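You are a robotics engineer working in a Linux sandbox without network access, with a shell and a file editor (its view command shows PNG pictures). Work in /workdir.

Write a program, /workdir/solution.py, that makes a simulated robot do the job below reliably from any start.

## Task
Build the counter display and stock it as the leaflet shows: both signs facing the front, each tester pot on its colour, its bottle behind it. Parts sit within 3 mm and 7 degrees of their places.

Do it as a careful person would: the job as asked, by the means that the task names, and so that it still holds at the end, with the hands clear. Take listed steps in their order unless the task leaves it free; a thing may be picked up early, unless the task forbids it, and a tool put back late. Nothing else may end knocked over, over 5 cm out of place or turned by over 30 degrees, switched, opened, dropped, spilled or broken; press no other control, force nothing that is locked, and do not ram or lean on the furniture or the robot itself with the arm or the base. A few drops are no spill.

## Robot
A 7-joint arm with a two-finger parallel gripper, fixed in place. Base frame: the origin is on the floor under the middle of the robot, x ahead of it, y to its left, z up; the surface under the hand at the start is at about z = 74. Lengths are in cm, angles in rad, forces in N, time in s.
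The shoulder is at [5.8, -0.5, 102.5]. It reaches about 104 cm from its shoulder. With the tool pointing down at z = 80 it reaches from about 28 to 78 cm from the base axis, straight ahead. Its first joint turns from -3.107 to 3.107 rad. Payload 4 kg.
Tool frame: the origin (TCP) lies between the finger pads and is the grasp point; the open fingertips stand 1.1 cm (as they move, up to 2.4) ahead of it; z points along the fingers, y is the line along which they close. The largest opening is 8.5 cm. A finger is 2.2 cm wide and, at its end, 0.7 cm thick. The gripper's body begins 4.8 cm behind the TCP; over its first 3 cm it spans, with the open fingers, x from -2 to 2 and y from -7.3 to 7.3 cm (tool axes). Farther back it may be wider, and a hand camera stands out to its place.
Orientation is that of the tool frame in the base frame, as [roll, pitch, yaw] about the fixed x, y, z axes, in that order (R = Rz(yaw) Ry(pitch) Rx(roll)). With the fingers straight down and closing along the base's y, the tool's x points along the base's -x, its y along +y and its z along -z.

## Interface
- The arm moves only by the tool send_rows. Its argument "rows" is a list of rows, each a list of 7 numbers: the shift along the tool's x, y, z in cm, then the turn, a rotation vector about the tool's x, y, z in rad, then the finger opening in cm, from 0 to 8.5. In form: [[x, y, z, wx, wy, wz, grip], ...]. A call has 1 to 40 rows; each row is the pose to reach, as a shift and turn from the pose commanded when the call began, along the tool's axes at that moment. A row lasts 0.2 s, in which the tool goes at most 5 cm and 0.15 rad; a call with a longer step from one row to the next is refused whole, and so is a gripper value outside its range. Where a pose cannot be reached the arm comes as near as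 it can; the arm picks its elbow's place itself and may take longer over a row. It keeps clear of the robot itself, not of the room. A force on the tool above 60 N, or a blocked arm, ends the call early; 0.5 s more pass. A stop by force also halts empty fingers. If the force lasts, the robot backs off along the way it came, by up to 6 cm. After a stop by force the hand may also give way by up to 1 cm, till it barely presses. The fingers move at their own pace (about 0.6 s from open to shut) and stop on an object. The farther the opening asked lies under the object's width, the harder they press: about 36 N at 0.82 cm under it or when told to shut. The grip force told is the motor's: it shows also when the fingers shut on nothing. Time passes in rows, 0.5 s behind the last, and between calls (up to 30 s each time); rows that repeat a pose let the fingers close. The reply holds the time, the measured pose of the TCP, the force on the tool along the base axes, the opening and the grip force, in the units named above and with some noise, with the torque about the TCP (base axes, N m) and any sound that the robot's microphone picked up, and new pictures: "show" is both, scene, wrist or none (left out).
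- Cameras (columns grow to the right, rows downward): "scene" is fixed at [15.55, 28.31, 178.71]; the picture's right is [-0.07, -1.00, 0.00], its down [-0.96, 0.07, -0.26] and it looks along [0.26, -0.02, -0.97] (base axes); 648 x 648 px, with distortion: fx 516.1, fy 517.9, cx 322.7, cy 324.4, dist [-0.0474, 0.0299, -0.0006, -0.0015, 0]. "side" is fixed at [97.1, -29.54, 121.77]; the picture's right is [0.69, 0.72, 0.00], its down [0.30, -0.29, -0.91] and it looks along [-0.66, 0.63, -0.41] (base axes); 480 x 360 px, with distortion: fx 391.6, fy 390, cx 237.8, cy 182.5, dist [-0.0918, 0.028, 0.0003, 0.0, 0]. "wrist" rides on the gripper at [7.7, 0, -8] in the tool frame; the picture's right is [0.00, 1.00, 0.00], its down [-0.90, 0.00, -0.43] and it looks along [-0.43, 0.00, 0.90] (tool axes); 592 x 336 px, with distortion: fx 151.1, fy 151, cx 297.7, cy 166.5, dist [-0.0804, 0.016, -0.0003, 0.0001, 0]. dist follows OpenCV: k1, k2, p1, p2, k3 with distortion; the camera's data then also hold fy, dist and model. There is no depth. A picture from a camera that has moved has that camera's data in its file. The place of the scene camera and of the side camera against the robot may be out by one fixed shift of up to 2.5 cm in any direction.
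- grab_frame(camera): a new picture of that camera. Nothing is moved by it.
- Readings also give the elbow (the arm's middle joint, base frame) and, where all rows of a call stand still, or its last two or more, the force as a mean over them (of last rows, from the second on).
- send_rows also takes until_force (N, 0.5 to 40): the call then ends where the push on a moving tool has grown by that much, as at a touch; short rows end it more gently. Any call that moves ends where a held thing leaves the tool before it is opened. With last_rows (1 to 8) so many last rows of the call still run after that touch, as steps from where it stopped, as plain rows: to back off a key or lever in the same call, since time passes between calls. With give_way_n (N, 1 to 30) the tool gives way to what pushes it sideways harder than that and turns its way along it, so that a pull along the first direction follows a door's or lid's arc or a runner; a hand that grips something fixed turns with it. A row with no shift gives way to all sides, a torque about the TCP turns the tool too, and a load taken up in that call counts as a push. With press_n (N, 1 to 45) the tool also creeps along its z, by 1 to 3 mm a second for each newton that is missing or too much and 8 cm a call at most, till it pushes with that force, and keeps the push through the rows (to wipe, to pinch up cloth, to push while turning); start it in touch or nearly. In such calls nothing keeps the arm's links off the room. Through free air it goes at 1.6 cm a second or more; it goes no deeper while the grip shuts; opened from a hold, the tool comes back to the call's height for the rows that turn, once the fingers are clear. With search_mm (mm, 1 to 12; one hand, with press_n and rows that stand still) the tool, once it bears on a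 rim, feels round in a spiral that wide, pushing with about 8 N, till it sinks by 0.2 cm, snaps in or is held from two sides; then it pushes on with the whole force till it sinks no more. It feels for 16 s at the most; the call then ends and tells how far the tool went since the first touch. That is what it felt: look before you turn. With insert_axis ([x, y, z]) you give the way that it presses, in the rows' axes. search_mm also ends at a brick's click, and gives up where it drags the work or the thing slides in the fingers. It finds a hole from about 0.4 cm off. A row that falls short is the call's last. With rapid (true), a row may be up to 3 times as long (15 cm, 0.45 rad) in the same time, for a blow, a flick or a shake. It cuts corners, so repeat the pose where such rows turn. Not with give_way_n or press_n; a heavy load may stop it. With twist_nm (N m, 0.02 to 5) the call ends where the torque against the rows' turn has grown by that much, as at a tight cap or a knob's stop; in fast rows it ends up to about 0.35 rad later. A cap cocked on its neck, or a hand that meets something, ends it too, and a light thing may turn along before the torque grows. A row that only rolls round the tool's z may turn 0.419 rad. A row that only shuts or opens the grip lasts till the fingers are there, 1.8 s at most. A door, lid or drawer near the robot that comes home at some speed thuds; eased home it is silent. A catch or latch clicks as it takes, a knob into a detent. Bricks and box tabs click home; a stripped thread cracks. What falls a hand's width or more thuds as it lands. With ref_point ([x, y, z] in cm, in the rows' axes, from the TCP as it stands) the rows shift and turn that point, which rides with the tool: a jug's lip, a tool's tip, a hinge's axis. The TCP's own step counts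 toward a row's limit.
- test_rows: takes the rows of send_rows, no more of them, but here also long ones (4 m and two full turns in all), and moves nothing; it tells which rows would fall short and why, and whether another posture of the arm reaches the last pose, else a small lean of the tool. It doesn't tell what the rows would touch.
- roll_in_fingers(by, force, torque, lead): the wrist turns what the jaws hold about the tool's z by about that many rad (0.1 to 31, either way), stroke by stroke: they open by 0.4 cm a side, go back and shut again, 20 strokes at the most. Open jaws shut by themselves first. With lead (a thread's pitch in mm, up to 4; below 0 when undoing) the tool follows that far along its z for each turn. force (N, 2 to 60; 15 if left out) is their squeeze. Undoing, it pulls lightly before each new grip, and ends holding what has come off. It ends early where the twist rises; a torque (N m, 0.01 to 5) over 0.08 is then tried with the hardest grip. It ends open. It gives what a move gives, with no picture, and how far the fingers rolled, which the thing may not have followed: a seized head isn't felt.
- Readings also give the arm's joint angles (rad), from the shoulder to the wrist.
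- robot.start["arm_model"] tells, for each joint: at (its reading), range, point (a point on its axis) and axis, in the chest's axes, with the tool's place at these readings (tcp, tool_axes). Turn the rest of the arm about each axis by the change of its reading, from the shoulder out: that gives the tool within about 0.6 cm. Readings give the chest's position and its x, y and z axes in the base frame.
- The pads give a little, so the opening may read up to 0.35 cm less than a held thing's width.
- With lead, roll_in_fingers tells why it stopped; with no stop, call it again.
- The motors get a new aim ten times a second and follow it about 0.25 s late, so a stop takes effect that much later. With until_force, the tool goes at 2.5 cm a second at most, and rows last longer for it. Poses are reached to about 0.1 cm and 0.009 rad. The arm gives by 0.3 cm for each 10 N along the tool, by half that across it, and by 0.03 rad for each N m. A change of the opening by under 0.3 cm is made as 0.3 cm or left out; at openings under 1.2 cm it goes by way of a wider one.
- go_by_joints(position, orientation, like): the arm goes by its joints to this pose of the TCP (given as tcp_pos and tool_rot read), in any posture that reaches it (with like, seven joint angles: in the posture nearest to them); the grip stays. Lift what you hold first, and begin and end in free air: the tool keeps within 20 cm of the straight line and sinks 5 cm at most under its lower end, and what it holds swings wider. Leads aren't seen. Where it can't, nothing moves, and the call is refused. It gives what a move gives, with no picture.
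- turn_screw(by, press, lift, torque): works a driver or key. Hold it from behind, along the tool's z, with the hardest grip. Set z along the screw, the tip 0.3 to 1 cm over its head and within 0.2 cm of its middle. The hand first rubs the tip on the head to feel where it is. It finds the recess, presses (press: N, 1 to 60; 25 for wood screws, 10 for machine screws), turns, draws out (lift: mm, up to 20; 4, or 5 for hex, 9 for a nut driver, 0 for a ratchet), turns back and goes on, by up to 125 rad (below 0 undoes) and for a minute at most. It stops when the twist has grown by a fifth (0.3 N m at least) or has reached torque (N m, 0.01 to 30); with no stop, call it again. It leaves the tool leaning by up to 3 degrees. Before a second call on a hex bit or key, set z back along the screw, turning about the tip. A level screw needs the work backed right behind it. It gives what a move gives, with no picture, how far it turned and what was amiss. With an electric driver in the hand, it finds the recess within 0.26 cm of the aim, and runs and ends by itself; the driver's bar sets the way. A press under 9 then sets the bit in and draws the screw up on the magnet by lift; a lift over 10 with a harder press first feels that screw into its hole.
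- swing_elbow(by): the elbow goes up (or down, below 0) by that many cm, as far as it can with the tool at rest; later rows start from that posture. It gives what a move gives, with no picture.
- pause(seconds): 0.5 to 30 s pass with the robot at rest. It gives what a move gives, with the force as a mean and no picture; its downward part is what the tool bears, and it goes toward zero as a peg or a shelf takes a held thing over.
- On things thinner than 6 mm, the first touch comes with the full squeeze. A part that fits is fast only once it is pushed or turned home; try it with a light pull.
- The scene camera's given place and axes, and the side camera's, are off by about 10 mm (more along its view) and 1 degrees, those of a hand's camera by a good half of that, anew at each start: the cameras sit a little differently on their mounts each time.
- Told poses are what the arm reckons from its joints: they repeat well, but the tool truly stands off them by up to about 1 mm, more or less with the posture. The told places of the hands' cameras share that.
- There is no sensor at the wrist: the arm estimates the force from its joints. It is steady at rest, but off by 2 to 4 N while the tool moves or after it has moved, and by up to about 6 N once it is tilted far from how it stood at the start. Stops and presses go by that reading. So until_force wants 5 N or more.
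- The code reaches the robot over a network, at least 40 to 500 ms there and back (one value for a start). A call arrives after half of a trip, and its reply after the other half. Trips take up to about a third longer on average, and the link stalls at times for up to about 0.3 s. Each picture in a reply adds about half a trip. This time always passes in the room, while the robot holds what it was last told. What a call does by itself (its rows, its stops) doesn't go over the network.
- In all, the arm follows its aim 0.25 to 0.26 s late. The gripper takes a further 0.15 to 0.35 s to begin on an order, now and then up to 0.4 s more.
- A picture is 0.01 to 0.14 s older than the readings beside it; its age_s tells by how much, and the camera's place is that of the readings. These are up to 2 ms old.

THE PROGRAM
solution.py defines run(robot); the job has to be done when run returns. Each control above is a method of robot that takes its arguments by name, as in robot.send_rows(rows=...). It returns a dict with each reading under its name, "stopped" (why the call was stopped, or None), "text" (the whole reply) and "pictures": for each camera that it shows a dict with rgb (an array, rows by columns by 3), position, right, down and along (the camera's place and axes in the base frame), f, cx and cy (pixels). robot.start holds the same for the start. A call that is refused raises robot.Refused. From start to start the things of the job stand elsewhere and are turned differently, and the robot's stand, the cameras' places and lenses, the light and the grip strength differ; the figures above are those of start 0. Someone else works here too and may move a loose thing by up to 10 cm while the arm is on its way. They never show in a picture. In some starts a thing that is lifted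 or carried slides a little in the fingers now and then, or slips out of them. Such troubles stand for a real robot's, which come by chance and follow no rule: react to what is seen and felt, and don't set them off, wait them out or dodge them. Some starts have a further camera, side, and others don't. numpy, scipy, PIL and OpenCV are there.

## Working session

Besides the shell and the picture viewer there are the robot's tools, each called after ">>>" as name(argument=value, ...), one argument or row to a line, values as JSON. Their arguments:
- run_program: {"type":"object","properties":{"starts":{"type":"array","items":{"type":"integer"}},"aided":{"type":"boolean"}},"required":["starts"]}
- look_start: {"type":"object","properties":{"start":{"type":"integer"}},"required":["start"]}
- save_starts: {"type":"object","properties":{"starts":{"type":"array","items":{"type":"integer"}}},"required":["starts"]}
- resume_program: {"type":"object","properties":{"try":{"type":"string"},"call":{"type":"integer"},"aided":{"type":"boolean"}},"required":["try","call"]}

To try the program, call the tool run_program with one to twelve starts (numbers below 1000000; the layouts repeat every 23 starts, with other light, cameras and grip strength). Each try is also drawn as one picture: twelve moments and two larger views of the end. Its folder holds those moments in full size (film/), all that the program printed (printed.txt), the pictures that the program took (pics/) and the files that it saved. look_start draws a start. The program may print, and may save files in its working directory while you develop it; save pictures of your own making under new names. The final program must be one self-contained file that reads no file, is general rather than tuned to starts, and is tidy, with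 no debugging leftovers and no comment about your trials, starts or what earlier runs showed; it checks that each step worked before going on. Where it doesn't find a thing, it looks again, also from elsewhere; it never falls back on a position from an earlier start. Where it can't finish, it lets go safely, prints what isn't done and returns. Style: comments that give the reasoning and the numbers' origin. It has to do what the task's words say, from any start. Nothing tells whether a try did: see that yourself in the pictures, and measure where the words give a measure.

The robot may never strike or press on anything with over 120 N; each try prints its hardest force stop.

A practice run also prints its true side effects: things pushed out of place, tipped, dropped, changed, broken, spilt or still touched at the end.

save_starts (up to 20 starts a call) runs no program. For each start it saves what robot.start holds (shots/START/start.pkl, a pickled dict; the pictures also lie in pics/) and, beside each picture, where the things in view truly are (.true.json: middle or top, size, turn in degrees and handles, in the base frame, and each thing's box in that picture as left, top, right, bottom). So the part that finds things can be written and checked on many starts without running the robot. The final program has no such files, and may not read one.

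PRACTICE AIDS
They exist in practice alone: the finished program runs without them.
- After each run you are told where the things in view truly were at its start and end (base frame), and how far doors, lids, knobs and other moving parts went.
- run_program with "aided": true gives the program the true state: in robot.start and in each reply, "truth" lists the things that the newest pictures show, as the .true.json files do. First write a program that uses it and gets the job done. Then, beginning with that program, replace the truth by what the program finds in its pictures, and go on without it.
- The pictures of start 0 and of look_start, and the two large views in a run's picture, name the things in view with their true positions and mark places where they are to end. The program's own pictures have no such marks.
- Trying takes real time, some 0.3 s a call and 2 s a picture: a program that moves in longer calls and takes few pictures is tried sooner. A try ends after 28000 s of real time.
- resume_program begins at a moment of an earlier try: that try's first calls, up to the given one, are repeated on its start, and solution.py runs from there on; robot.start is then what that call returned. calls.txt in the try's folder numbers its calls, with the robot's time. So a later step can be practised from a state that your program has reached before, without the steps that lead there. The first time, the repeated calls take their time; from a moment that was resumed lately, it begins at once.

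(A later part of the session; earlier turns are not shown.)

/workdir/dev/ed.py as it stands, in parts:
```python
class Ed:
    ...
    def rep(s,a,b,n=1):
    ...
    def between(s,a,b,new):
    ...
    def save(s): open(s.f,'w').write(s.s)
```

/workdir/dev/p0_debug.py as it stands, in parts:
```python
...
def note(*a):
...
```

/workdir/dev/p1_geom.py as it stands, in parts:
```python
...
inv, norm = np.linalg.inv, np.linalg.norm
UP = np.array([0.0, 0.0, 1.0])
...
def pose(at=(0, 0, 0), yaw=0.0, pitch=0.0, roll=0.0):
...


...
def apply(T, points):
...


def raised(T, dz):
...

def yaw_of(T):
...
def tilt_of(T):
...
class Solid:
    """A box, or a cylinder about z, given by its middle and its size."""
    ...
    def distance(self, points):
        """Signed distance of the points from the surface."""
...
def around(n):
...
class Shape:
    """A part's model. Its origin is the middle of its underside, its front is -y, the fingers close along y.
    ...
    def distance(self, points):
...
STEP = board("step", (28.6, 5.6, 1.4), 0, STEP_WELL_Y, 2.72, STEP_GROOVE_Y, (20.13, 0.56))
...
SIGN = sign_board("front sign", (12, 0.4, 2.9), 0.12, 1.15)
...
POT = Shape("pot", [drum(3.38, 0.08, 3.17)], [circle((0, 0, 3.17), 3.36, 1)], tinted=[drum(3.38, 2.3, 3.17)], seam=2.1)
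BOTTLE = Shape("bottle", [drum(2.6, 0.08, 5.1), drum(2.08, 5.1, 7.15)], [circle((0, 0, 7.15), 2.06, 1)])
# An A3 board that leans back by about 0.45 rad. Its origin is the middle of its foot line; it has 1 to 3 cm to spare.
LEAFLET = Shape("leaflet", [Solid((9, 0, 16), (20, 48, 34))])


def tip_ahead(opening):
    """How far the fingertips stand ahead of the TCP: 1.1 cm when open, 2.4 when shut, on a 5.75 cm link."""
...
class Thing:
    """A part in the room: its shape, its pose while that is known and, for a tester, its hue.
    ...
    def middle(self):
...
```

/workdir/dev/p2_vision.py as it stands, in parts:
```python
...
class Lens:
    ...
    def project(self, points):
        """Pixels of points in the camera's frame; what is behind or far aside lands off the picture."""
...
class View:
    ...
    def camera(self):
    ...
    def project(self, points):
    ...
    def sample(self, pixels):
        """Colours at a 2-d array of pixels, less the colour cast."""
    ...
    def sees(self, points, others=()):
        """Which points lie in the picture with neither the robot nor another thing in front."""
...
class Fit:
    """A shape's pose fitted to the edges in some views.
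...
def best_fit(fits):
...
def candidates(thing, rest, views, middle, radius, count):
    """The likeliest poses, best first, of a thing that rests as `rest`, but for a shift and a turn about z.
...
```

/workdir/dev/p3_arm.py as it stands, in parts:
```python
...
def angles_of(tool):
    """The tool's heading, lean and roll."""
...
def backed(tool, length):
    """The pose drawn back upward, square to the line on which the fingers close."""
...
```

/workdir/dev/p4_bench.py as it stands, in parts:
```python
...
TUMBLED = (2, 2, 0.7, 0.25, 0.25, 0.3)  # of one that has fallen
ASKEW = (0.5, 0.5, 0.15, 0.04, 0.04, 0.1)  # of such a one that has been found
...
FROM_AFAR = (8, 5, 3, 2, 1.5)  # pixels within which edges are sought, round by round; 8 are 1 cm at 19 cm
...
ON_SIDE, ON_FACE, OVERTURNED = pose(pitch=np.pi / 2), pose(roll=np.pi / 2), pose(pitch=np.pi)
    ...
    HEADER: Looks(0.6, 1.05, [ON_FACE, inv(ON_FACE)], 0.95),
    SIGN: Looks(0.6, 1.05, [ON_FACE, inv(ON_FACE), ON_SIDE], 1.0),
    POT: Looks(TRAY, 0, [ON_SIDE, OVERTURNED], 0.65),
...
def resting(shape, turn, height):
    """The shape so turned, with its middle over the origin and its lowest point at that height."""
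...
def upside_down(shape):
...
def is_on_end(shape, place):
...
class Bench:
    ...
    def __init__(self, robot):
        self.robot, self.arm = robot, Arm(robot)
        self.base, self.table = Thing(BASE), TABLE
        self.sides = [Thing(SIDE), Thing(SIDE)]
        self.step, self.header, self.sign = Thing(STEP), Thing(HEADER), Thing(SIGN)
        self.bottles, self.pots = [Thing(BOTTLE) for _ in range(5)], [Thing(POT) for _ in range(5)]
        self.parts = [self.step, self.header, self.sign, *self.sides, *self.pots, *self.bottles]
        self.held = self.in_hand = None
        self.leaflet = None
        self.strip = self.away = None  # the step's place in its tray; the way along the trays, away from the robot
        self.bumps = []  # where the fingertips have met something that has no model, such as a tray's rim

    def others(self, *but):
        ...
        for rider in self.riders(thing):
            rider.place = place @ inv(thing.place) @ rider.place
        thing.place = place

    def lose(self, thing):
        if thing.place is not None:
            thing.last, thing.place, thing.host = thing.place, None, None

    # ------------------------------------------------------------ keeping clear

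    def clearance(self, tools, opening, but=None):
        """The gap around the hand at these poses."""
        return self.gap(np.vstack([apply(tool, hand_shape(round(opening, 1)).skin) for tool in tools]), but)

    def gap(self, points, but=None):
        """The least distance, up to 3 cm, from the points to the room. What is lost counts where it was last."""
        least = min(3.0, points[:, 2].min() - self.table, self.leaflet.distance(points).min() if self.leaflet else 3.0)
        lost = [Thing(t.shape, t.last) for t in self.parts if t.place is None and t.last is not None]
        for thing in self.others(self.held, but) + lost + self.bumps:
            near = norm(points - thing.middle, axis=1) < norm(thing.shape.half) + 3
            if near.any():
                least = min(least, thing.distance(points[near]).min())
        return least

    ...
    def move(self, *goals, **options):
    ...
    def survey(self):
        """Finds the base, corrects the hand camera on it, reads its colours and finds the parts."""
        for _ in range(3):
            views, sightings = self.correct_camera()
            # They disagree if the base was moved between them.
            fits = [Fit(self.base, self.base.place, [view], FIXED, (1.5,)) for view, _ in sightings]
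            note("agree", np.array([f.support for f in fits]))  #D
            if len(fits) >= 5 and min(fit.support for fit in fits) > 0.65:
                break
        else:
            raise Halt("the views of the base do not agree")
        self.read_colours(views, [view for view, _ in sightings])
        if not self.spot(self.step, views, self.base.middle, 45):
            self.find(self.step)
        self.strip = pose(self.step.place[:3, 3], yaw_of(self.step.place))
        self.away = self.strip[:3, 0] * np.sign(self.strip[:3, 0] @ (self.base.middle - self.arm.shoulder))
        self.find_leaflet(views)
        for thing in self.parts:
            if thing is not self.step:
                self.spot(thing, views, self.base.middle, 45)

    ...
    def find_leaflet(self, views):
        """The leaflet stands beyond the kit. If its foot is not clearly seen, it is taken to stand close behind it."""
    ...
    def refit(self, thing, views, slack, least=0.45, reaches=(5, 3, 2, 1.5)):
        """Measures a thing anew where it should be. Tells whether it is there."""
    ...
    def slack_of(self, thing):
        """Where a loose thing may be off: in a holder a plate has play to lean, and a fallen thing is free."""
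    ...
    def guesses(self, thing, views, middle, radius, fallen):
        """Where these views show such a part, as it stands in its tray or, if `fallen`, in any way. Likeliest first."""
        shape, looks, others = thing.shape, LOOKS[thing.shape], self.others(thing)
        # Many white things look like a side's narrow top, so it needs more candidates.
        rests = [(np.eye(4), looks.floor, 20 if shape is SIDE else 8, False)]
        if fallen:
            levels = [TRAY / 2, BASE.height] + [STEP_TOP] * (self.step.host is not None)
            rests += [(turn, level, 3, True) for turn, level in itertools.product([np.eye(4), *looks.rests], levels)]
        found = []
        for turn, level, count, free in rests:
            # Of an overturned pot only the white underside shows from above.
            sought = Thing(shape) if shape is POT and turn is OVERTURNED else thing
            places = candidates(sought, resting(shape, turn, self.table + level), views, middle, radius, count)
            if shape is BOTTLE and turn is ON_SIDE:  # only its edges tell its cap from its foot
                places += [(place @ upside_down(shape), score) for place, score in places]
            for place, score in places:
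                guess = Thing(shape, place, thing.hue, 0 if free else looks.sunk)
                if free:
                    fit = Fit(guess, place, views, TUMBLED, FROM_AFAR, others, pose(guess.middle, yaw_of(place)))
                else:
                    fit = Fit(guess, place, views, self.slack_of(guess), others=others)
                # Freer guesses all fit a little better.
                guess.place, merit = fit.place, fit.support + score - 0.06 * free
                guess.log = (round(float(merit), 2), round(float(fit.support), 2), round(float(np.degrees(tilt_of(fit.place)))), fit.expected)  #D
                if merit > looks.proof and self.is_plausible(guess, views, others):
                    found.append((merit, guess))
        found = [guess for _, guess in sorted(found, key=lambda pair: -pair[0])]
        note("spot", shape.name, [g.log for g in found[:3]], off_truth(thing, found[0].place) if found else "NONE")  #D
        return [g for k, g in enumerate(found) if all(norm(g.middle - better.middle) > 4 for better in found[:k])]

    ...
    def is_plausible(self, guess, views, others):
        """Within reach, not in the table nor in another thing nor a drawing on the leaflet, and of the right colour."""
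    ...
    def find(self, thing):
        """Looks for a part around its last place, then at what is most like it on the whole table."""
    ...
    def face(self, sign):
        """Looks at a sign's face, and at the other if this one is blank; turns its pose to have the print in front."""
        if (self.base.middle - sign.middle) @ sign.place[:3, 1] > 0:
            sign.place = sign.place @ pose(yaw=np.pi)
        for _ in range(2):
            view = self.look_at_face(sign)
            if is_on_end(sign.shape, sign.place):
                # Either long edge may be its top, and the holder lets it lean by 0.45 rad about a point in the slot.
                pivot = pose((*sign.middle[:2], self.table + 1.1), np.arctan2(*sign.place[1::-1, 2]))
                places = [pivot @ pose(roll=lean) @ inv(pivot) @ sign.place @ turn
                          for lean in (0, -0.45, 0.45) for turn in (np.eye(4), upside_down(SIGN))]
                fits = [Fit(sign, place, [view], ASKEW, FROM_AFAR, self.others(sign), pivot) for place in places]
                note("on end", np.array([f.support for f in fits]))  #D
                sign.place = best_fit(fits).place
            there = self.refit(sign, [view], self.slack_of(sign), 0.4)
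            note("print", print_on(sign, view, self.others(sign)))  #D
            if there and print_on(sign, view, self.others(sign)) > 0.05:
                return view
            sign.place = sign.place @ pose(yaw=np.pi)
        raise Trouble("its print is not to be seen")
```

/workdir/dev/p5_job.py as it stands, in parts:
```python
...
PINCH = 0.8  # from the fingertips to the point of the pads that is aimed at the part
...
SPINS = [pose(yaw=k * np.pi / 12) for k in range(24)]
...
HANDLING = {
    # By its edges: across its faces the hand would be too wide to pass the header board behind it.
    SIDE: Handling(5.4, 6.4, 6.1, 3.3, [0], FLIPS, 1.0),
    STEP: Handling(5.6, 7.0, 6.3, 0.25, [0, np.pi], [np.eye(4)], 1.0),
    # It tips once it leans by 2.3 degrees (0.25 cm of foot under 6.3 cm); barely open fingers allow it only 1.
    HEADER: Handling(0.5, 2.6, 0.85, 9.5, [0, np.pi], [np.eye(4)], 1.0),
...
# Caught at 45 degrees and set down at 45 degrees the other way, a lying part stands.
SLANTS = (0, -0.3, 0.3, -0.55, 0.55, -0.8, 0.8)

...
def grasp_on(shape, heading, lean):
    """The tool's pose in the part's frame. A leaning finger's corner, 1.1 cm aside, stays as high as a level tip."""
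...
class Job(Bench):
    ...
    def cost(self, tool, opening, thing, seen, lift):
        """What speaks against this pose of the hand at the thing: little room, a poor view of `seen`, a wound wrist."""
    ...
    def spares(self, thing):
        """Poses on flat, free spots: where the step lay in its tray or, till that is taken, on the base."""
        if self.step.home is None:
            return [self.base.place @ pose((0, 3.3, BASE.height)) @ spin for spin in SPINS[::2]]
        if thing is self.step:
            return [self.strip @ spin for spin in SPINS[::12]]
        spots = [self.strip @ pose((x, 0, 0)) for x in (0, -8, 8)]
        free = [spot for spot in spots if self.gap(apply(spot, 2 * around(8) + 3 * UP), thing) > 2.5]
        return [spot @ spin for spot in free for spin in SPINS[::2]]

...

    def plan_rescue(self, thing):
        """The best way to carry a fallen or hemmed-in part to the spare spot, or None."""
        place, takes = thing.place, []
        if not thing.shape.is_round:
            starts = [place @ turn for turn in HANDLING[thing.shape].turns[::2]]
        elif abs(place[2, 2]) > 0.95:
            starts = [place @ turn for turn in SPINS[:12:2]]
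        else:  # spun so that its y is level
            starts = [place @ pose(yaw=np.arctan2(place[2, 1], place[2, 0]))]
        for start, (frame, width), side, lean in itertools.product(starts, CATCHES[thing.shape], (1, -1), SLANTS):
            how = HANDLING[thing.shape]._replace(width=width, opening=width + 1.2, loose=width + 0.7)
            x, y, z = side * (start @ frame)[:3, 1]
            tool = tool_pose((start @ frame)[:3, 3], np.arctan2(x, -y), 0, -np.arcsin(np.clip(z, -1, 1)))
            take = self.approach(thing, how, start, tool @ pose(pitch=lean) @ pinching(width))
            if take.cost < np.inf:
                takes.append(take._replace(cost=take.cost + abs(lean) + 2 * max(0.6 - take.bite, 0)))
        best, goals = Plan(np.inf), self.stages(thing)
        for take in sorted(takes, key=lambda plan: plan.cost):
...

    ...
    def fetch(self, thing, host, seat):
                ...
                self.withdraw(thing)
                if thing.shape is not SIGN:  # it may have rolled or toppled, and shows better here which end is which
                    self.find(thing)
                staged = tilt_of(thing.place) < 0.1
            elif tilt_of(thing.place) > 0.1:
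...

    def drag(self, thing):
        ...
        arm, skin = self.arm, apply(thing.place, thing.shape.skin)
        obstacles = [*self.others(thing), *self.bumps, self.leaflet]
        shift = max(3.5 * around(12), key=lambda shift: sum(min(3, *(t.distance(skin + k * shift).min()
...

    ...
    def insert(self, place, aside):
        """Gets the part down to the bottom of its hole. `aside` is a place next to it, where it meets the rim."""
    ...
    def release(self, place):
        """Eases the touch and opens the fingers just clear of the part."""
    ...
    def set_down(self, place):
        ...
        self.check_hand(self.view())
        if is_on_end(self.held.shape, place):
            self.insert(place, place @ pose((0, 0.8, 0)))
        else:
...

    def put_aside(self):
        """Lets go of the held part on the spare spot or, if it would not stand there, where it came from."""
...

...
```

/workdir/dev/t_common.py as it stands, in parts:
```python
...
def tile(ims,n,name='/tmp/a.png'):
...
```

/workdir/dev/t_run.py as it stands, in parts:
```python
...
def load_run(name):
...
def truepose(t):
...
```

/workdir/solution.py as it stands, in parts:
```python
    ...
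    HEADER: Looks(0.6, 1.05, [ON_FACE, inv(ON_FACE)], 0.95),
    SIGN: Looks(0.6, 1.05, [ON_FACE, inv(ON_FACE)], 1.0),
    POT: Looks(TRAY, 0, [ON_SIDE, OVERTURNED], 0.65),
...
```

```bash
cd /workdir/dev; cat x_sign.py t_sign.py t_plan.py build.sh lg.sh; cat t_resc.py; ls /workdir /workdir/runs 2>/dev/null | head -50
```

```text
# ---- practice hook: drop the sign in mid carry, again and again
ROUNDS, QUICK = 3, True
_follow, _init, _fit_in = Arm.follow, Job.__init__, Job.fit_in
def _init2(self, robot):
    _init(self, robot); self.arm.job = self; self.todrop = False
    self.rng = np.random.default_rng(int(abs(robot.start["pictures"]["scene"]["position"][0]) * 1000) + 1)
    if QUICK:
        self.steps = [s for s in self.steps if s[0] not in self.bottles + [self.header]]
def _fit_in2(self, thing, host, seat):
    if thing is not self.sign: return _fit_in(self, thing, host, seat)
    if self.__dict__.get("done"): return "no more"
    for k in range(ROUNDS):
        if k:  # out of the groove and onto the spare spot
            note("===== again")
            self.take(thing, self.plan(thing, host.place @ seat, host), [self.face(thing)]); self.put_aside()
        self.todrop = True
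        why = _fit_in(self, thing, host, seat)
        note("ROUND", k, why, off_truth(thing) if thing.place is not None else "")
        if why: break
    self.done = True
    return why
def _follow2(self, poses, grip=None, show="none", **options):
    job = self.job
    if job.todrop and job.held is job.sign and len(poses) > 8 and not options:
        job.todrop = False; k = int(job.rng.integers(1, min(len(poses) - 2, 33))); shut = self.grip
        rows = [[*untwist(inv(self.tool) @ p).tolist(), shut if i < k else 1.3] for i, p in enumerate((poses + poses[-1:] * 3)[:k + 4])]
        self.read(self.robot.send_rows(rows=rows))
        note("FORCED DROP", job.held.shape.name, k, len(poses), self.tool[:3, 3])
        _follow(self, [self.tool] * 5, shut)
        self.reply["stopped"] = "forced drop"
        return False
    return _follow(self, poses, grip, show, **options)
_build = Job.build
def _build2(self):
    self.right_header = lambda: None
    return _build(self)
Arm.follow, Job.__init__, Job.fit_in, Job.build = _follow2, _init2, _fit_in2, _build2
from t_plan import *
def trial(n,seed):
    rng=np.random.default_rng(seed); job=setup(n)
    for thing,host,seat in job.steps[:14]:
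        thing.home=thing.place; thing.place=host.place@seat; thing.host=host
    thing,host,seat=job.steps[14]; thing.home=thing.place; thing.sunk=0
    down=rng.random()<.5; turn=ON_FACE if down else inv(ON_FACE); goal=host.place@seat
    for _ in range(500):
        t=rng.uniform(0,1); p=thing.home[:3,3]*(1-t)+t*goal[:3,3]+rng.normal(0,2,3)
        place=pose((p[0],p[1],0),yaw_of(goal)+rng.choice([0,np.pi])+rng.normal(0,.6))@resting(thing.shape,turn,74.0+rng.choice([0,.4]))
        P=apply(place,thing.shape.skin)
        if min(o.distance(P).min() for o in job.others(thing)+[job.leaflet])>0.0: break
    thing.place=place; out=['gap%.1f'%min(o.distance(P).min() for o in job.others(thing))]; t0=time.time()
    wrong=down and rng.random()<.5
    for _ in range(5):
        p=job.plan(thing,host.place@seat,host)
        if p: out.append('PLAN %.1f'%p.cost); break
        p=job.plan_rescue(thing)
        if not p: out.append('NONE'); break
        out.append('[%.1f w%.1f b%.2f %.2f>%.2f %s]'%(p.cost,p.how.width,p.bite,angles_of(p.start@p.grasp)[1],angles_of(p.goal@p.grasp)[1],'end' if is_on_end(SIGN,p.goal) else 'up')); thing.place=p.goal
        if is_on_end(SIGN,p.goal):
            if wrong: thing.place=thing.place@upside_down(SIGN); wrong=False; out.append('flip')
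            if rng.random()<.4:
                pivot=pose((*thing.middle[:2],job.table+1.1),np.arctan2(*thing.place[1::-1,2])); thing.place=pivot@pose(roll=rng.choice([-.45,.45]))@inv(pivot)@thing.place; out.append('lean')
    return ' '.join(out)+' %.0fs'%(time.time()-t0)
for s in range(int(sys.argv[1]),int(sys.argv[2])): print(s%23,trial(s%23,s),flush=True)
from t_bench import *
import json,glob,warnings
def layout(n):
    T={}
    for s in (n,n+23):
        for f in sorted(glob.glob(f'/workdir/shots/{s}/pics/*.true.json')):
            d=json.load(open(f))
            for t in [v for v in d.values() if isinstance(v,list)][0]:
                if t['name'] in SH: T.setdefault((t['name'],*np.round(np.array(t['centre'])[:2]/.5)),t)
        break
    return list(T.values())
def setup(n):
    st=pickle.load(open(f'/workdir/shots/{n}/start.pkl','rb')); job=Job(types.SimpleNamespace(start=st)); T=layout(n)
    for shape in (BASE,STEP,HEADER,SIGN,SIDE,POT,BOTTLE):
        ts=[t for t in T if SH[t['name']] is shape]; th=[p for p in [job.base]+job.parts if p.shape is shape]
        if len(ts)!=len(th): print('layout',n,shape.name,len(ts))
        for t,p in zip(ts,th): p.place=truepose(t); p.sunk=LOOKS[shape].sunk if shape is not BASE else 0
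    job.strip=pose(job.step.place[:3,3],yaw_of(job.step.place))
    job.away=job.strip[:3,0]*np.sign(job.strip[:3,0]@(job.base.middle-job.arm.shoulder))
    job.far=max((apply(t.place,t.shape.skin)@job.away).max() for t in (job.base,job.step))+4
    runs=[r for r in sorted(glob.glob('/workdir/runs/01*_start*/dump.pkl')) if int(r.split('start')[1].split('/')[0])%23==n]
    job.find_leaflet(load_run(runs[-1].split('/')[3])[0][:5] if runs else load_run('009_start%d'%n)[0][:5]); return job
def sim(job,shift=None):
    out=[]; job.draw_base=lambda L:(job.relocate(job.base,pose(-L*job.away)@job.base.place),out.append('DRAW%.1f'%L))
    if shift is not None: job.base.place=pose(shift)@job.base.place
    for thing,host,seat in job.steps:
        if thing.place is None: continue
        job.make_room()
        p=job.plan(thing,host.place@seat,host)
        if not p:
            q=next(filter(None,(job.plan(thing,g) for g in job.stages(thing))),None)
            out.append(thing.shape.name[:3]+(':STAGE' if q else ':NONE')); thing.place=host.place@seat
        else:
            out.append('%s%.1f/%.1f'%(thing.shape.name[0],p.cost,angles_of(p.grasp)[1])); thing.place=p.goal
        thing.host=host; thing.home=thing.home if thing.home is not None else (p.start if p else None); thing.sunk=HANDLING[thing.shape].depth
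    return ' '.join(out).replace('/0.0','').replace('/-0.0','')
if __name__=='__main__':
    for n in map(int,sys.argv[1:]):
        t0=time.time(); job=setup(n); print(n,sim(job),'%.0fs'%(time.time()-t0),flush=True)
#!/bin/bash
# build.sh        -> dev build (with logging);  build.sh final -> clean file
cd /workdir/dev
if [ "$1" = final ]; then cat p0_head.py p1_geom.py p2_vision.py p3_arm.py p4_bench.py p5_job.py | grep -v '#D$' > ../solution.py
else cat p0_debug.py p1_geom.py p2_vision.py p3_arm.py p4_bench.py p5_job.py $1 > ../solution.py; fi
python3 -m py_compile ../solution.py && wc -l ../solution.py
#!/bin/bash
# lg.sh run_dir pattern [width]
sed 's/  */ /g; s/\[ /[/g' /workdir/runs/$1/log.txt | grep -E "$2" | cut -c1-${3:-170}
from t_plan import *
# random fallen poses on the open table near the base; how often is there a plan, and how long does it take
def trial(n,seed):
    rng=np.random.default_rng(seed); job=setup(n); k=rng.choice([0,1,4,6,8,9,11,13])
    for thing,host,seat in job.steps[:k]:
        thing.home=thing.place; thing.place=host.place@seat; thing.host=host
    thing,host,seat=job.steps[k]; thing.home=thing.place; thing.sunk=0
    rests=LOOKS[thing.shape].rests; turn=rests[rng.integers(len(rests))]
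    for _ in range(500):
        t=rng.uniform(-.1,1); p=thing.home[:3,3]*(1-t)+t*job.base.middle+rng.normal(0,6,3)
        place=pose((p[0],p[1],0),rng.uniform(0,7))@resting(thing.shape,turn,74.0+rng.choice([0,.4]))
        P=apply(place,thing.shape.skin)
        if min(o.distance(P).min() for o in job.others(thing)+[job.leaflet])>0.0: break
    thing.place=place; out=[thing.shape.name,'tilt%d'%np.degrees(tilt_of(place)),'gap%.1f'%min(o.distance(P).min() for o in job.others(thing))]
    for _ in range(4):
        t0=time.time(); p=job.plan(thing,host.place@seat,host)
        if p: out.append('PLAN %.1f (%.0fs)'%(p.cost,time.time()-t0)); break
        p=job.plan_rescue(thing)
        if not p: out.append('NONE (%.0fs) at %s leaf %.1f base %.1f'%(time.time()-t0,thing.middle.round(1),job.leaflet.distance(thing.middle[None])[0],job.base.distance(thing.middle[None])[0])); break
        tool=p.start@p.grasp; ys=abs(p.grasp[:3,1]).round(2)
        out.append('resc %.1f w%.1f bite%.2f y%s ->%d (%.0fs)'%(p.cost,p.how.width,p.bite,ys,np.degrees(tilt_of(p.goal)),time.time()-t0)); thing.place=p.goal
    return ' '.join(out)
for s in range(int(sys.argv[1]),int(sys.argv[2])): print(s%23,trial(s%23,s),flush=True)
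/workdir:
__pycache__
dev
pics
runs
shots
solution.py
start0

/workdir/runs:
003_start0
004_start0
005_start1
005_start14
005_start16
005_start2
005_start21
005_start3
005_start4
005_start5
005_start8
005_start9
006_start0
007_start0
007_start3
008_start0
008_start3
008_start4
009_start1
009_start2
009_start3
009_start4
009_start5
009_start6
009_start7
009_start8
010_start3
010_start8
011_start0
011_start3
011_start4
011_start8
012_start1
012_start10
012_start2
012_start5
012_start6
012_start9
013_start1
```

```bash
cd /workdir/dev; cat t_run.py t_pics.py; ls /workdir/runs | tail -20; ls /workdir/runs/021_start105/pics | wc -l
```

```text
from t_common import *
def load_run(name):
    D=pickle.load(open(f'/workdir/runs/{name}/dump.pkl','rb'))
    lens=Lens.__new__(Lens); lens.__dict__.update(D['lens'])
    V=[]
    for d in D['views']:
        v=View(d,lens,d['tool'],[Thing(hand_shape(round(d['width'],1)),d['tool'])]); v.truth=d['truth']; v.width=d['width']; V.append(v)
    return V,D
SH={'display base':BASE,'display step':STEP,'display side':SIDE,'header board':HEADER,'front sign':SIGN,'tester pot':POT,'tester bottle':BOTTLE}
def truepose(t):
    shape=SH[t['name']]
    return pose(np.array(t['centre'])-[0,0,t['size'][2]/2],np.radians(t['yaw']))
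def show(name,idx,n=3,f=1.05,crop=None):
    V,D=load_run(name); ims=[]
    for i in idx:
        im=V[i].rgb[...,::-1].astype(np.uint8)
        if crop: im=im[crop[1]:crop[3],crop[0]:crop[2]]
        im=cv2.resize(im,None,fx=f,fy=f,interpolation=cv2.INTER_CUBIC); cv2.putText(im,str(i),(5,20),0,.7,(0,0,255),2); ims.append(im)
    tile(ims,n)
if __name__=='__main__':
    a=sys.argv
    show(a[1],[int(x) for x in a[2].split(',')],int(a[3]) if len(a)>3 else 3,float(a[4]) if len(a)>4 else 1.05,[int(x) for x in a[5].split(',')] if len(a)>5 else None)
import sys,cv2,numpy as np
run=sys.argv[1]; idx=[int(x) for x in sys.argv[2].split(',')]; n=int(sys.argv[3]) if len(sys.argv)>3 else 3; f=float(sys.argv[4]) if len(sys.argv)>4 else 1.0
crop=[int(x) for x in sys.argv[5].split(',')] if len(sys.argv)>5 else None
ims=[]
for i in idx:
    im=cv2.imread(f'/workdir/runs/{run}/pics/{i:03d}_wrist.png')
    if crop: im=im[crop[1]:crop[3],crop[0]:crop[2]]
    im=cv2.resize(im,None,fx=f,fy=f,interpolation=cv2.INTER_CUBIC); cv2.putText(im,str(i),(5,20),0,.7,(0,0,255),2); ims.append(im)
while len(ims)%n: ims.append(0*ims[0])
cv2.imwrite('/tmp/a.png',np.vstack([np.hstack(ims[k:k+n]) for k in range(0,len(ims),n)]))
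020_start34
020_start35
020_start36
020_start37
020_start38
021_start100
021_start101
021_start102
021_start103
021_start104
021_start105
021_start106
021_start107
021_start108
021_start109
022_start105
022_start107
023_start0
023_start1
023_start2
546
```

```bash
cd /workdir/dev; export OMP_NUM_THREADS=1; cat > t_top.py <<'EOF'
# orthographic top view of the parts tray, from late views of a run
from t_run import *
import sys
name=sys.argv[1]; V,D=load_run(name)
st=[t for t in V[0].truth if t['name']=='display step'] or [t for v in V[:8] for t in v.truth if t['name']=='display step']
T=truepose(st[0]); print(len(V),T[:3,3],yaw_of(T))
best=[]
p=apply(T,[0,10,0.5])
for i,v in enumerate(V):
    if i>len(V)*0.7 and v.sees(p[None])[0]: best.append((norm(v.camera[:3,3]-p),i))
print(sorted(best)[:8])
ims=[]
for _,i in sorted(best)[:4]:
    v=V[i]; g=np.stack([*np.meshgrid(np.arange(-18,18,.05),np.arange(20,-5,-.05)),np.full((500,720),1.2)],-1)
    im=v.sample(v.project(apply(T,g))).clip(0,255).astype(np.uint8)[...,::-1].copy(); cv2.putText(im,str(i),(5,20),0,.7,(0,0,255),2); ims.append(im)
tile(ims,2)
EOF
python3 t_top.py 023_start0
```

```text
52 [28.6 54.1 74.4] 0.7853981633974484
[(np.float64(9.097682822176553), 42), (np.float64(14.17360735891715), 41), (np.float64(21.713734365552092), 40), (np.float64(34.95406471046523), 43), (np.float64(35.08445992366878), 45), (np.float64(51.642621101945466), 37), (np.float64(52.9933306089402), 38), (np.float64(53.36590016729293), 51)]
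```

View /tmp/a.png

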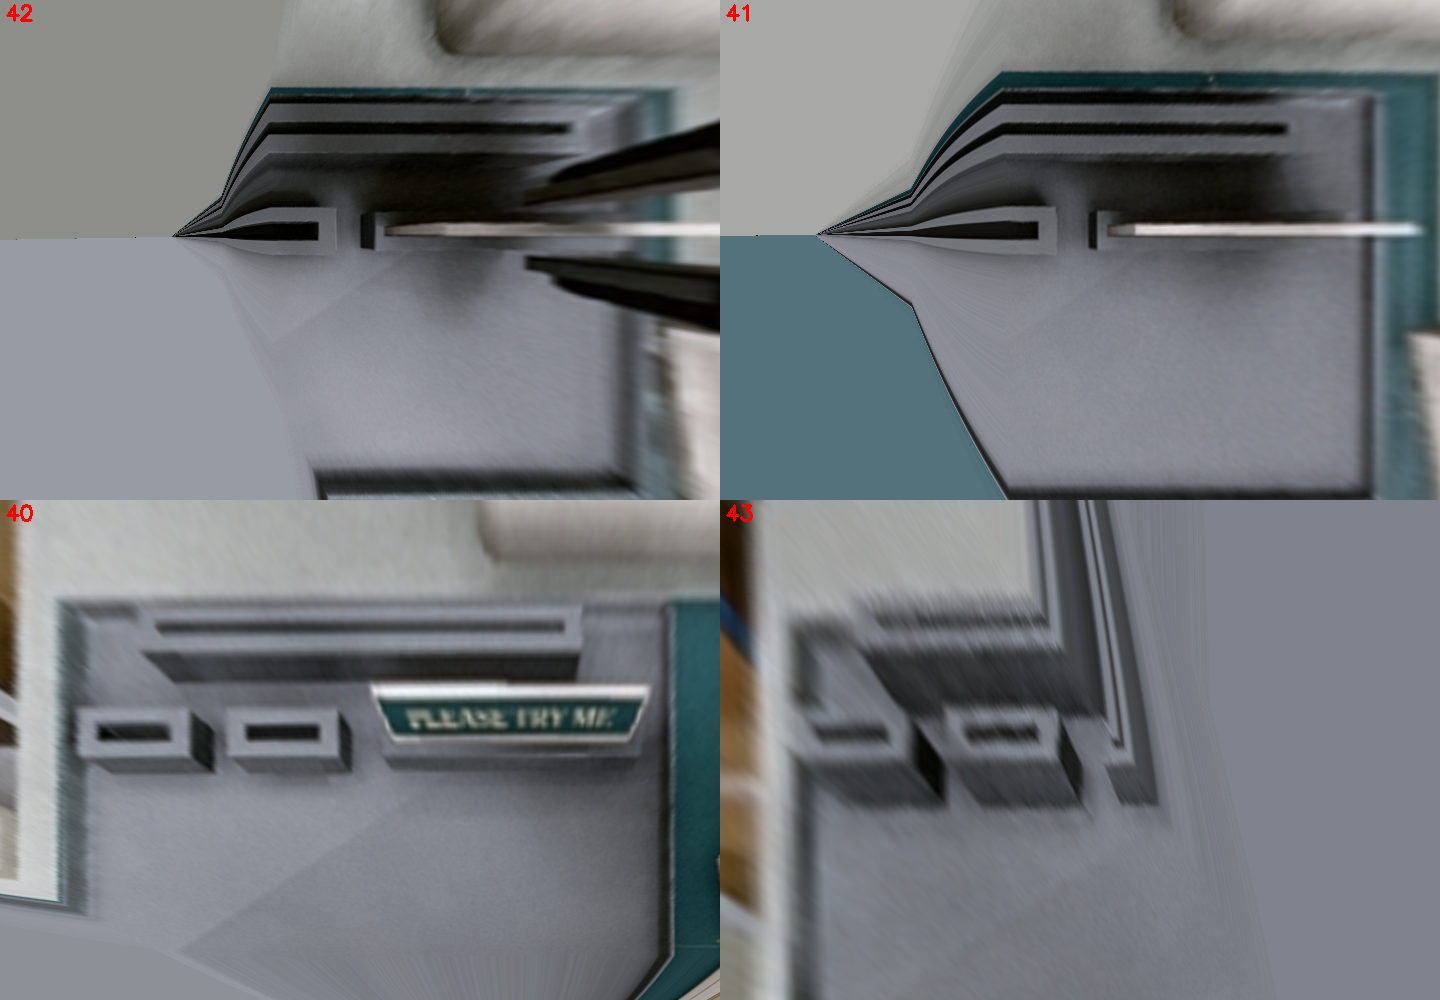

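```bash
cd /workdir/dev; cat ed.py; for f in p1_geom p2_vision p3_arm p4_bench p5_job; do cp $f.py v23_$f.txt; done
python3 - <<'EOF'
from ed import Ed
e=Ed('p1_geom.py')
e.rep('''LEAFLET = Shape("leaflet", [Solid((9, 0, 16), (20, 48, 34))])
''','''LEAFLET = Shape("leaflet", [Solid((9, 0, 16), (20, 48, 34))])
# The room taken by the basket beside the parts' tray, whose outer rim is 17 cm from the middle of the step's place.
BASKET = Shape("basket", [Solid((0, 32.5, 4.5), (50, 30, 9))])
''')
e.save()
e=Ed('p4_bench.py')
e.rep('''[ON_FACE, inv(ON_FACE), ON_SIDE], 1.0)''','''[ON_FACE, inv(ON_FACE)], 1.0)''')
e.rep('''        self.leaflet = None
''','''        self.leaflet = self.basket = None
''')
e.rep('''    # ------------------------------------------------------------ keeping clear
''','''    def on_end(self, leans=(0, -0.45, 0.45)):
        """The front sign's poses on end in the sides' empty holders, whose slots let it lean by up to 0.45 rad."""
        slots = [raised(side.home, 0.5) for side in self.sides if side.host and side.home is not None]
        ways = itertools.product(slots, (-np.pi / 2, np.pi / 2), leans, (ON_SIDE, inv(ON_SIDE)))
        return [pose(slot[:3, 3], yaw_of(slot) + yaw, roll=lean) @ resting(SIGN, turn, -0.5)
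                for slot, yaw, lean, turn in ways]

    # ------------------------------------------------------------ keeping clear
''')
e.rep('''        least = min(3.0, points[:, 2].min() - self.table, self.leaflet.distance(points).min() if self.leaflet else 3.0)
''','''        least = min(3.0, points[:, 2].min() - self.table,
                    *(t.distance(points).min() for t in (self.leaflet, self.basket) if t))
''')
e.rep('''        self.find_leaflet(views)
''','''        self.find_leaflet(views)
        mirrored = apply(inv(self.strip), self.base.middle)[1] > 0
        self.basket = Thing(BASKET, self.strip @ pose(yaw=np.pi * mirrored))
''')
e.between('''        found = []
        for turn, level, count, free in rests:''','''        found = [guess for _, guess in sorted''','''        trials, found = [(place, 0.4, True) for place in self.on_end() if fallen and shape is SIGN], []
        for turn, level, count, free in rests:
            # Of an overturned pot only the white underside shows from above.
            sought = Thing(shape) if shape is POT and turn is OVERTURNED else thing
            places = candidates(sought, resting(shape, turn, self.table + level), views, middle, radius, count)
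            if shape is BOTTLE and turn is ON_SIDE:  # only its edges tell its cap from its foot
                places += [(place @ upside_down(shape), score) for place, score in places]
            trials += [(place, score, free) for place, score in places]
        for place, score, free in trials:
            guess = Thing(shape, place, thing.hue, 0 if free else looks.sunk)
            if free:
                fit = Fit(guess, place, views, TUMBLED, FROM_AFAR, others, pose(guess.middle, yaw_of(place)))
            else:
                fit = Fit(guess, place, views, self.slack_of(guess), others=others)
            # Freer guesses all fit a little better.
            guess.place, merit = fit.place, fit.support + score - 0.06 * free
            guess.log = (round(float(merit), 2), round(float(fit.support), 2), round(float(np.degrees(tilt_of(fit.place)))), fit.expected)  #D
            if merit > looks.proof and self.is_plausible(guess, views, others):
                found.append((merit, guess))
''')
e.between('''            if is_on_end(sign.shape, sign.place):
''','''            there = self.refit(sign''','''            if is_on_end(sign.shape, sign.place):  # it may lean, and either long edge may be its top
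                places = [sign.place] + [place for place in self.on_end() if place[:3, 1] @ sign.place[:3, 1] > 0]
                fits = [Fit(sign, place, [view], ASKEW, FROM_AFAR, self.others(sign)) for place in places]
                note("on end", np.array([f.support for f in fits]))  #D
                sign.place = best_fit(fits).place
''')
e.save()
e=Ed('p5_job.py')
e.rep('''SLANTS = (0, -0.3, 0.3, -0.55, 0.55, -0.8, 0.8)''','''SLANTS = (0, -0.3, 0.3, -0.42, 0.42, -0.55, 0.55, -0.8, 0.8)''')
e.between('''        if thing is self.step:
            return [self.strip @ spin''','''    def plan_rescue''','''        spots = [pose((x, 0, 0)) for x in (0, -8, 8)]
        free = [spot for spot in spots if self.gap(apply(self.strip @ spot, 2 * around(8) + 3 * UP), thing) > 2.5]
        # The tray's floor is flat for at least 0.7 cm around the step's place.
        return [self.strip @ spot @ spin for spot in free for spin in SPINS[::2]
                if (abs(apply(spot @ spin, thing.shape.skin)[:, :2]) < STEP.half[:2] + 0.7).all()]

    def stages(self, thing):
        """Goals on the spare spots: upright or, at the cost of more moves, lying; best so that it can be stood up.

        A flat sign is caught by its long edges, and one finger would end up under its foot. So it is first stood
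        on end in a holder. From there it is taken by its faces and put on a corner, to be swung down onto its foot.
        """
        shape, spots = thing.shape, self.spares(thing)
        goals = [(0, spot) for spot in spots]
        if shape is SIGN and abs(thing.place[2, 1]) > 0.7:
            return [(8 * abs(place[2, 1]), place) for place in self.on_end((0, -0.15, 0.15, -0.3, 0.3))]
        if shape is SIGN:
            return goals + [(abs(tilt), spot @ resting(shape, pose(pitch=tilt), 0))
                            for spot in spots for tilt in (-0.7, 0.7, -1.0, 1.0, -1.3, 1.3)]
        for spot, turn in itertools.product(spots, (ON_SIDE, inv(ON_SIDE))):
            goal = spot @ resting(shape, turn, 0)
            tools = [backed(goal @ grasp_on(shape, heading, lean), 1) for heading in (0, np.pi) for lean in SLANTS[-2:]]
            costs = [self.cost(tool, HANDLING[shape].opening, thing, None, 3) for tool in tools]
            goals.append((3 + min(5, *costs), goal))
        return goals

''')
e.rep('''                if thing.shape is not SIGN:  # it may have rolled or toppled, and shows better here which end is which
                    self.find(thing)
''','''                if not is_on_end(thing.shape, thing.place):  # it may have rolled or toppled
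                    self.find(thing)
''')
e.rep('''        obstacles = [*self.others(thing), *self.bumps, self.leaflet]''','''        obstacles = [*self.others(thing), *self.bumps, self.leaflet, self.basket]''')
e.between('''        if is_on_end(self.held.shape, place):
            self.insert''','''    def put_aside''','''        by_faces = self.taken.how.width < 1
        if is_on_end(self.held.shape, place) and not by_faces:
            self.insert(place, place @ pose((0, 0.8, 0)))
        else:
            self.arm.move(raised(place, -1.5) @ inv(self.in_hand), pace=0.2, until_force=6)
        self.release(self.swing_down(place) if by_faces and tilt_of(place) > 0.5 else place)

    def swing_down(self, place):
        """Leads a sign on an arc about the corner that it stands on, so that it turns between the pads till upright."""
        arm, tilt = self.arm, np.arctan2(place[2, 0], place[2, 2])
        corner = place @ pose((-np.sign(tilt) * SIGN.half[0], 0, 0))
        places = [corner @ pose(pitch=k * tilt) @ inv(corner) @ place for k in np.linspace(0, 1, 12)]
        pinch = apply(inv(self.in_hand), (tip_ahead(arm.width) - PINCH) * UP)
        # 0.3 cm lower, the arm presses with 10 N, which keeps the corner from sliding.
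        arc = [pose(apply(p, pinch) - apply(place, pinch) - 0.3 * UP) @ arm.tool for p in places]
        arm.move(*arc, pace=0.5, until_force=35)
        note("SWUNG", tilt, (arm.tool - arc[-1])[:3, 3], arm.reply["ft_force"], arm.width)  #D
        return places[-1]

''')
e.save()
e=Ed('t_plan.py')
e.rep('''[0][:5]); return job''','''[0][:5]); job.basket=Thing(BASKET,job.strip@pose(yaw=np.pi*(apply(inv(job.strip),job.base.middle)[1]>0))); return job''')
e.save()
e=Ed('t_sign.py')
e.between('''        out.append('[%.1f w''','''    return ' '.join(out)''','''        out.append('[%.1f w%.1f b%.2f %.2f>%.2f t%.2f r%.2f]'%(p.cost,p.how.width,p.bite,angles_of(p.start@p.grasp)[1],angles_of(p.goal@p.grasp)[1],tilt_of(p.goal),p.goal[2,1])); thing.place=p.goal
        if p.how.width<1: thing.place=pose((*thing.middle[:2],job.strip[2,3]),np.arctan2(-p.goal[0,1],p.goal[1,1]))
        else:
            near=[q for q in job.on_end() if norm((apply(q,1.45*UP)-thing.middle)[:2])<4 and q[:3,1]@p.goal[:3,1]>0 and (q[:3,2]@p.goal[:3,2]>0)!=wrong]
            thing.place=near[rng.integers(len(near))]; out.append('lean%.2f'%thing.place[2,1])
''')
e.save()
EOF
./build.sh; cat t_common.py | head -20; export OMP_NUM_THREADS=1; (python3 t_sign.py 0 12 > /tmp/s1.txt 2>&1 & python3 t_sign.py 12 23 > /tmp/s2.txt 2>&1; wait); cat /tmp/s1.txt /tmp/s2.txt
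```

```text
class Ed:
    def __init__(s,f): s.f=f; s.s=open(f).read()
    def rep(s,a,b,n=1):
        assert s.s.count(a)==n,(a,s.s.count(a)); s.s=s.s.replace(a,b)
    def between(s,a,b,new):
        i=s.s.index(a); j=s.s.index(b,i); s.s=s.s[:i]+new+s.s[j:]
    def save(s): open(s.f,'w').write(s.s)
1830 ../solution.py
import pickle,glob,sys,time
exec(open('/workdir/dev/p1_geom.py').read()+open('/workdir/dev/p2_vision.py').read())
np.set_printoptions(precision=3,suppress=True,linewidth=200)
def toolof(rep): r=rep['tool_rot']; return pose(rep['tcp_pos'],r[2],r[1],r[0])
def mkview(rep,lens): T=toolof(rep); return View(rep['pictures']['wrist'],lens,T,[Thing(hand_shape(rep['width']),T)])
def draw(view,items,f=3,others=(),crop=None):
    im=cv2.resize(view.rgb[...,::-1].astype(np.uint8),None,fx=f,fy=f,interpolation=cv2.INTER_CUBIC); allp=[]
    for shape,T in items:
        P=apply(T,shape.edges(apply(inv(T),view.camera[:3,3]))[0])
        if not len(P): continue
        s=view.sees(P,others); U=view.project(P); allp.append(U)
        for u,o in zip(U,s): cv2.circle(im,tuple(np.round((np.clip(u,-50,2000)+.5)*f-.5).astype(int)),1,(0,0,255) if o else (255,128,0),-1)
    if crop:
        U=np.vstack(allp); c=(U.min(0)+U.max(0))/2*f; im=cv2.getRectSubPix(im,crop,(float(c[0]),float(c[1])))
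    return im
def tile(ims,n,name='/tmp/a.png'):
    ims=list(ims)
    while len(ims)%n: ims.append(ims[0]*0)
    cv2.imwrite(name,np.vstack([np.hstack(ims[i:i+n]) for i in range(0,len(ims),n)]))
Traceback (most recent call last):
  File "/workdir/dev/t_sign.py", line 26, in <module>
    for s in range(int(sys.argv[1]),int(sys.argv[2])): print(s%23,trial(s%23,s),flush=True)
                                                                  ~~~~~^^^^^^^^
  File "/workdir/dev/t_sign.py", line 24, in trial
    thing.place=near[rng.integers(len(near))]; out.append('lean%.2f'%thing.place[2,1])
                     ~~~~~~~~~~~~^^^^^^^^^^^
  File "numpy/random/_generator.pyx", line 677, in numpy.random._generator.Generator.integers
  File "numpy/random/_bounded_integers.pyx", line 1334, in numpy.random._bounded_integers._rand_int64
ValueError: high <= 0
Traceback (most recent call last):
  File "/workdir/dev/t_sign.py", line 26, in <module>
    for s in range(int(sys.argv[1]),int(sys.argv[2])): print(s%23,trial(s%23,s),flush=True)
                                                                  ~~~~~^^^^^^^^
  File "/workdir/dev/t_sign.py", line 24, in trial
    thing.place=near[rng.integers(len(near))]; out.append('lean%.2f'%thing.place[2,1])
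                     ~~~~~~~~~~~~^^^^^^^^^^^
  File "numpy/random/_generator.pyx", line 677, in numpy.random._generator.Generator.integers
  File "numpy/random/_bounded_integers.pyx", line 1334, in numpy.random._bounded_integers._rand_int64
ValueError: high <= 0
```

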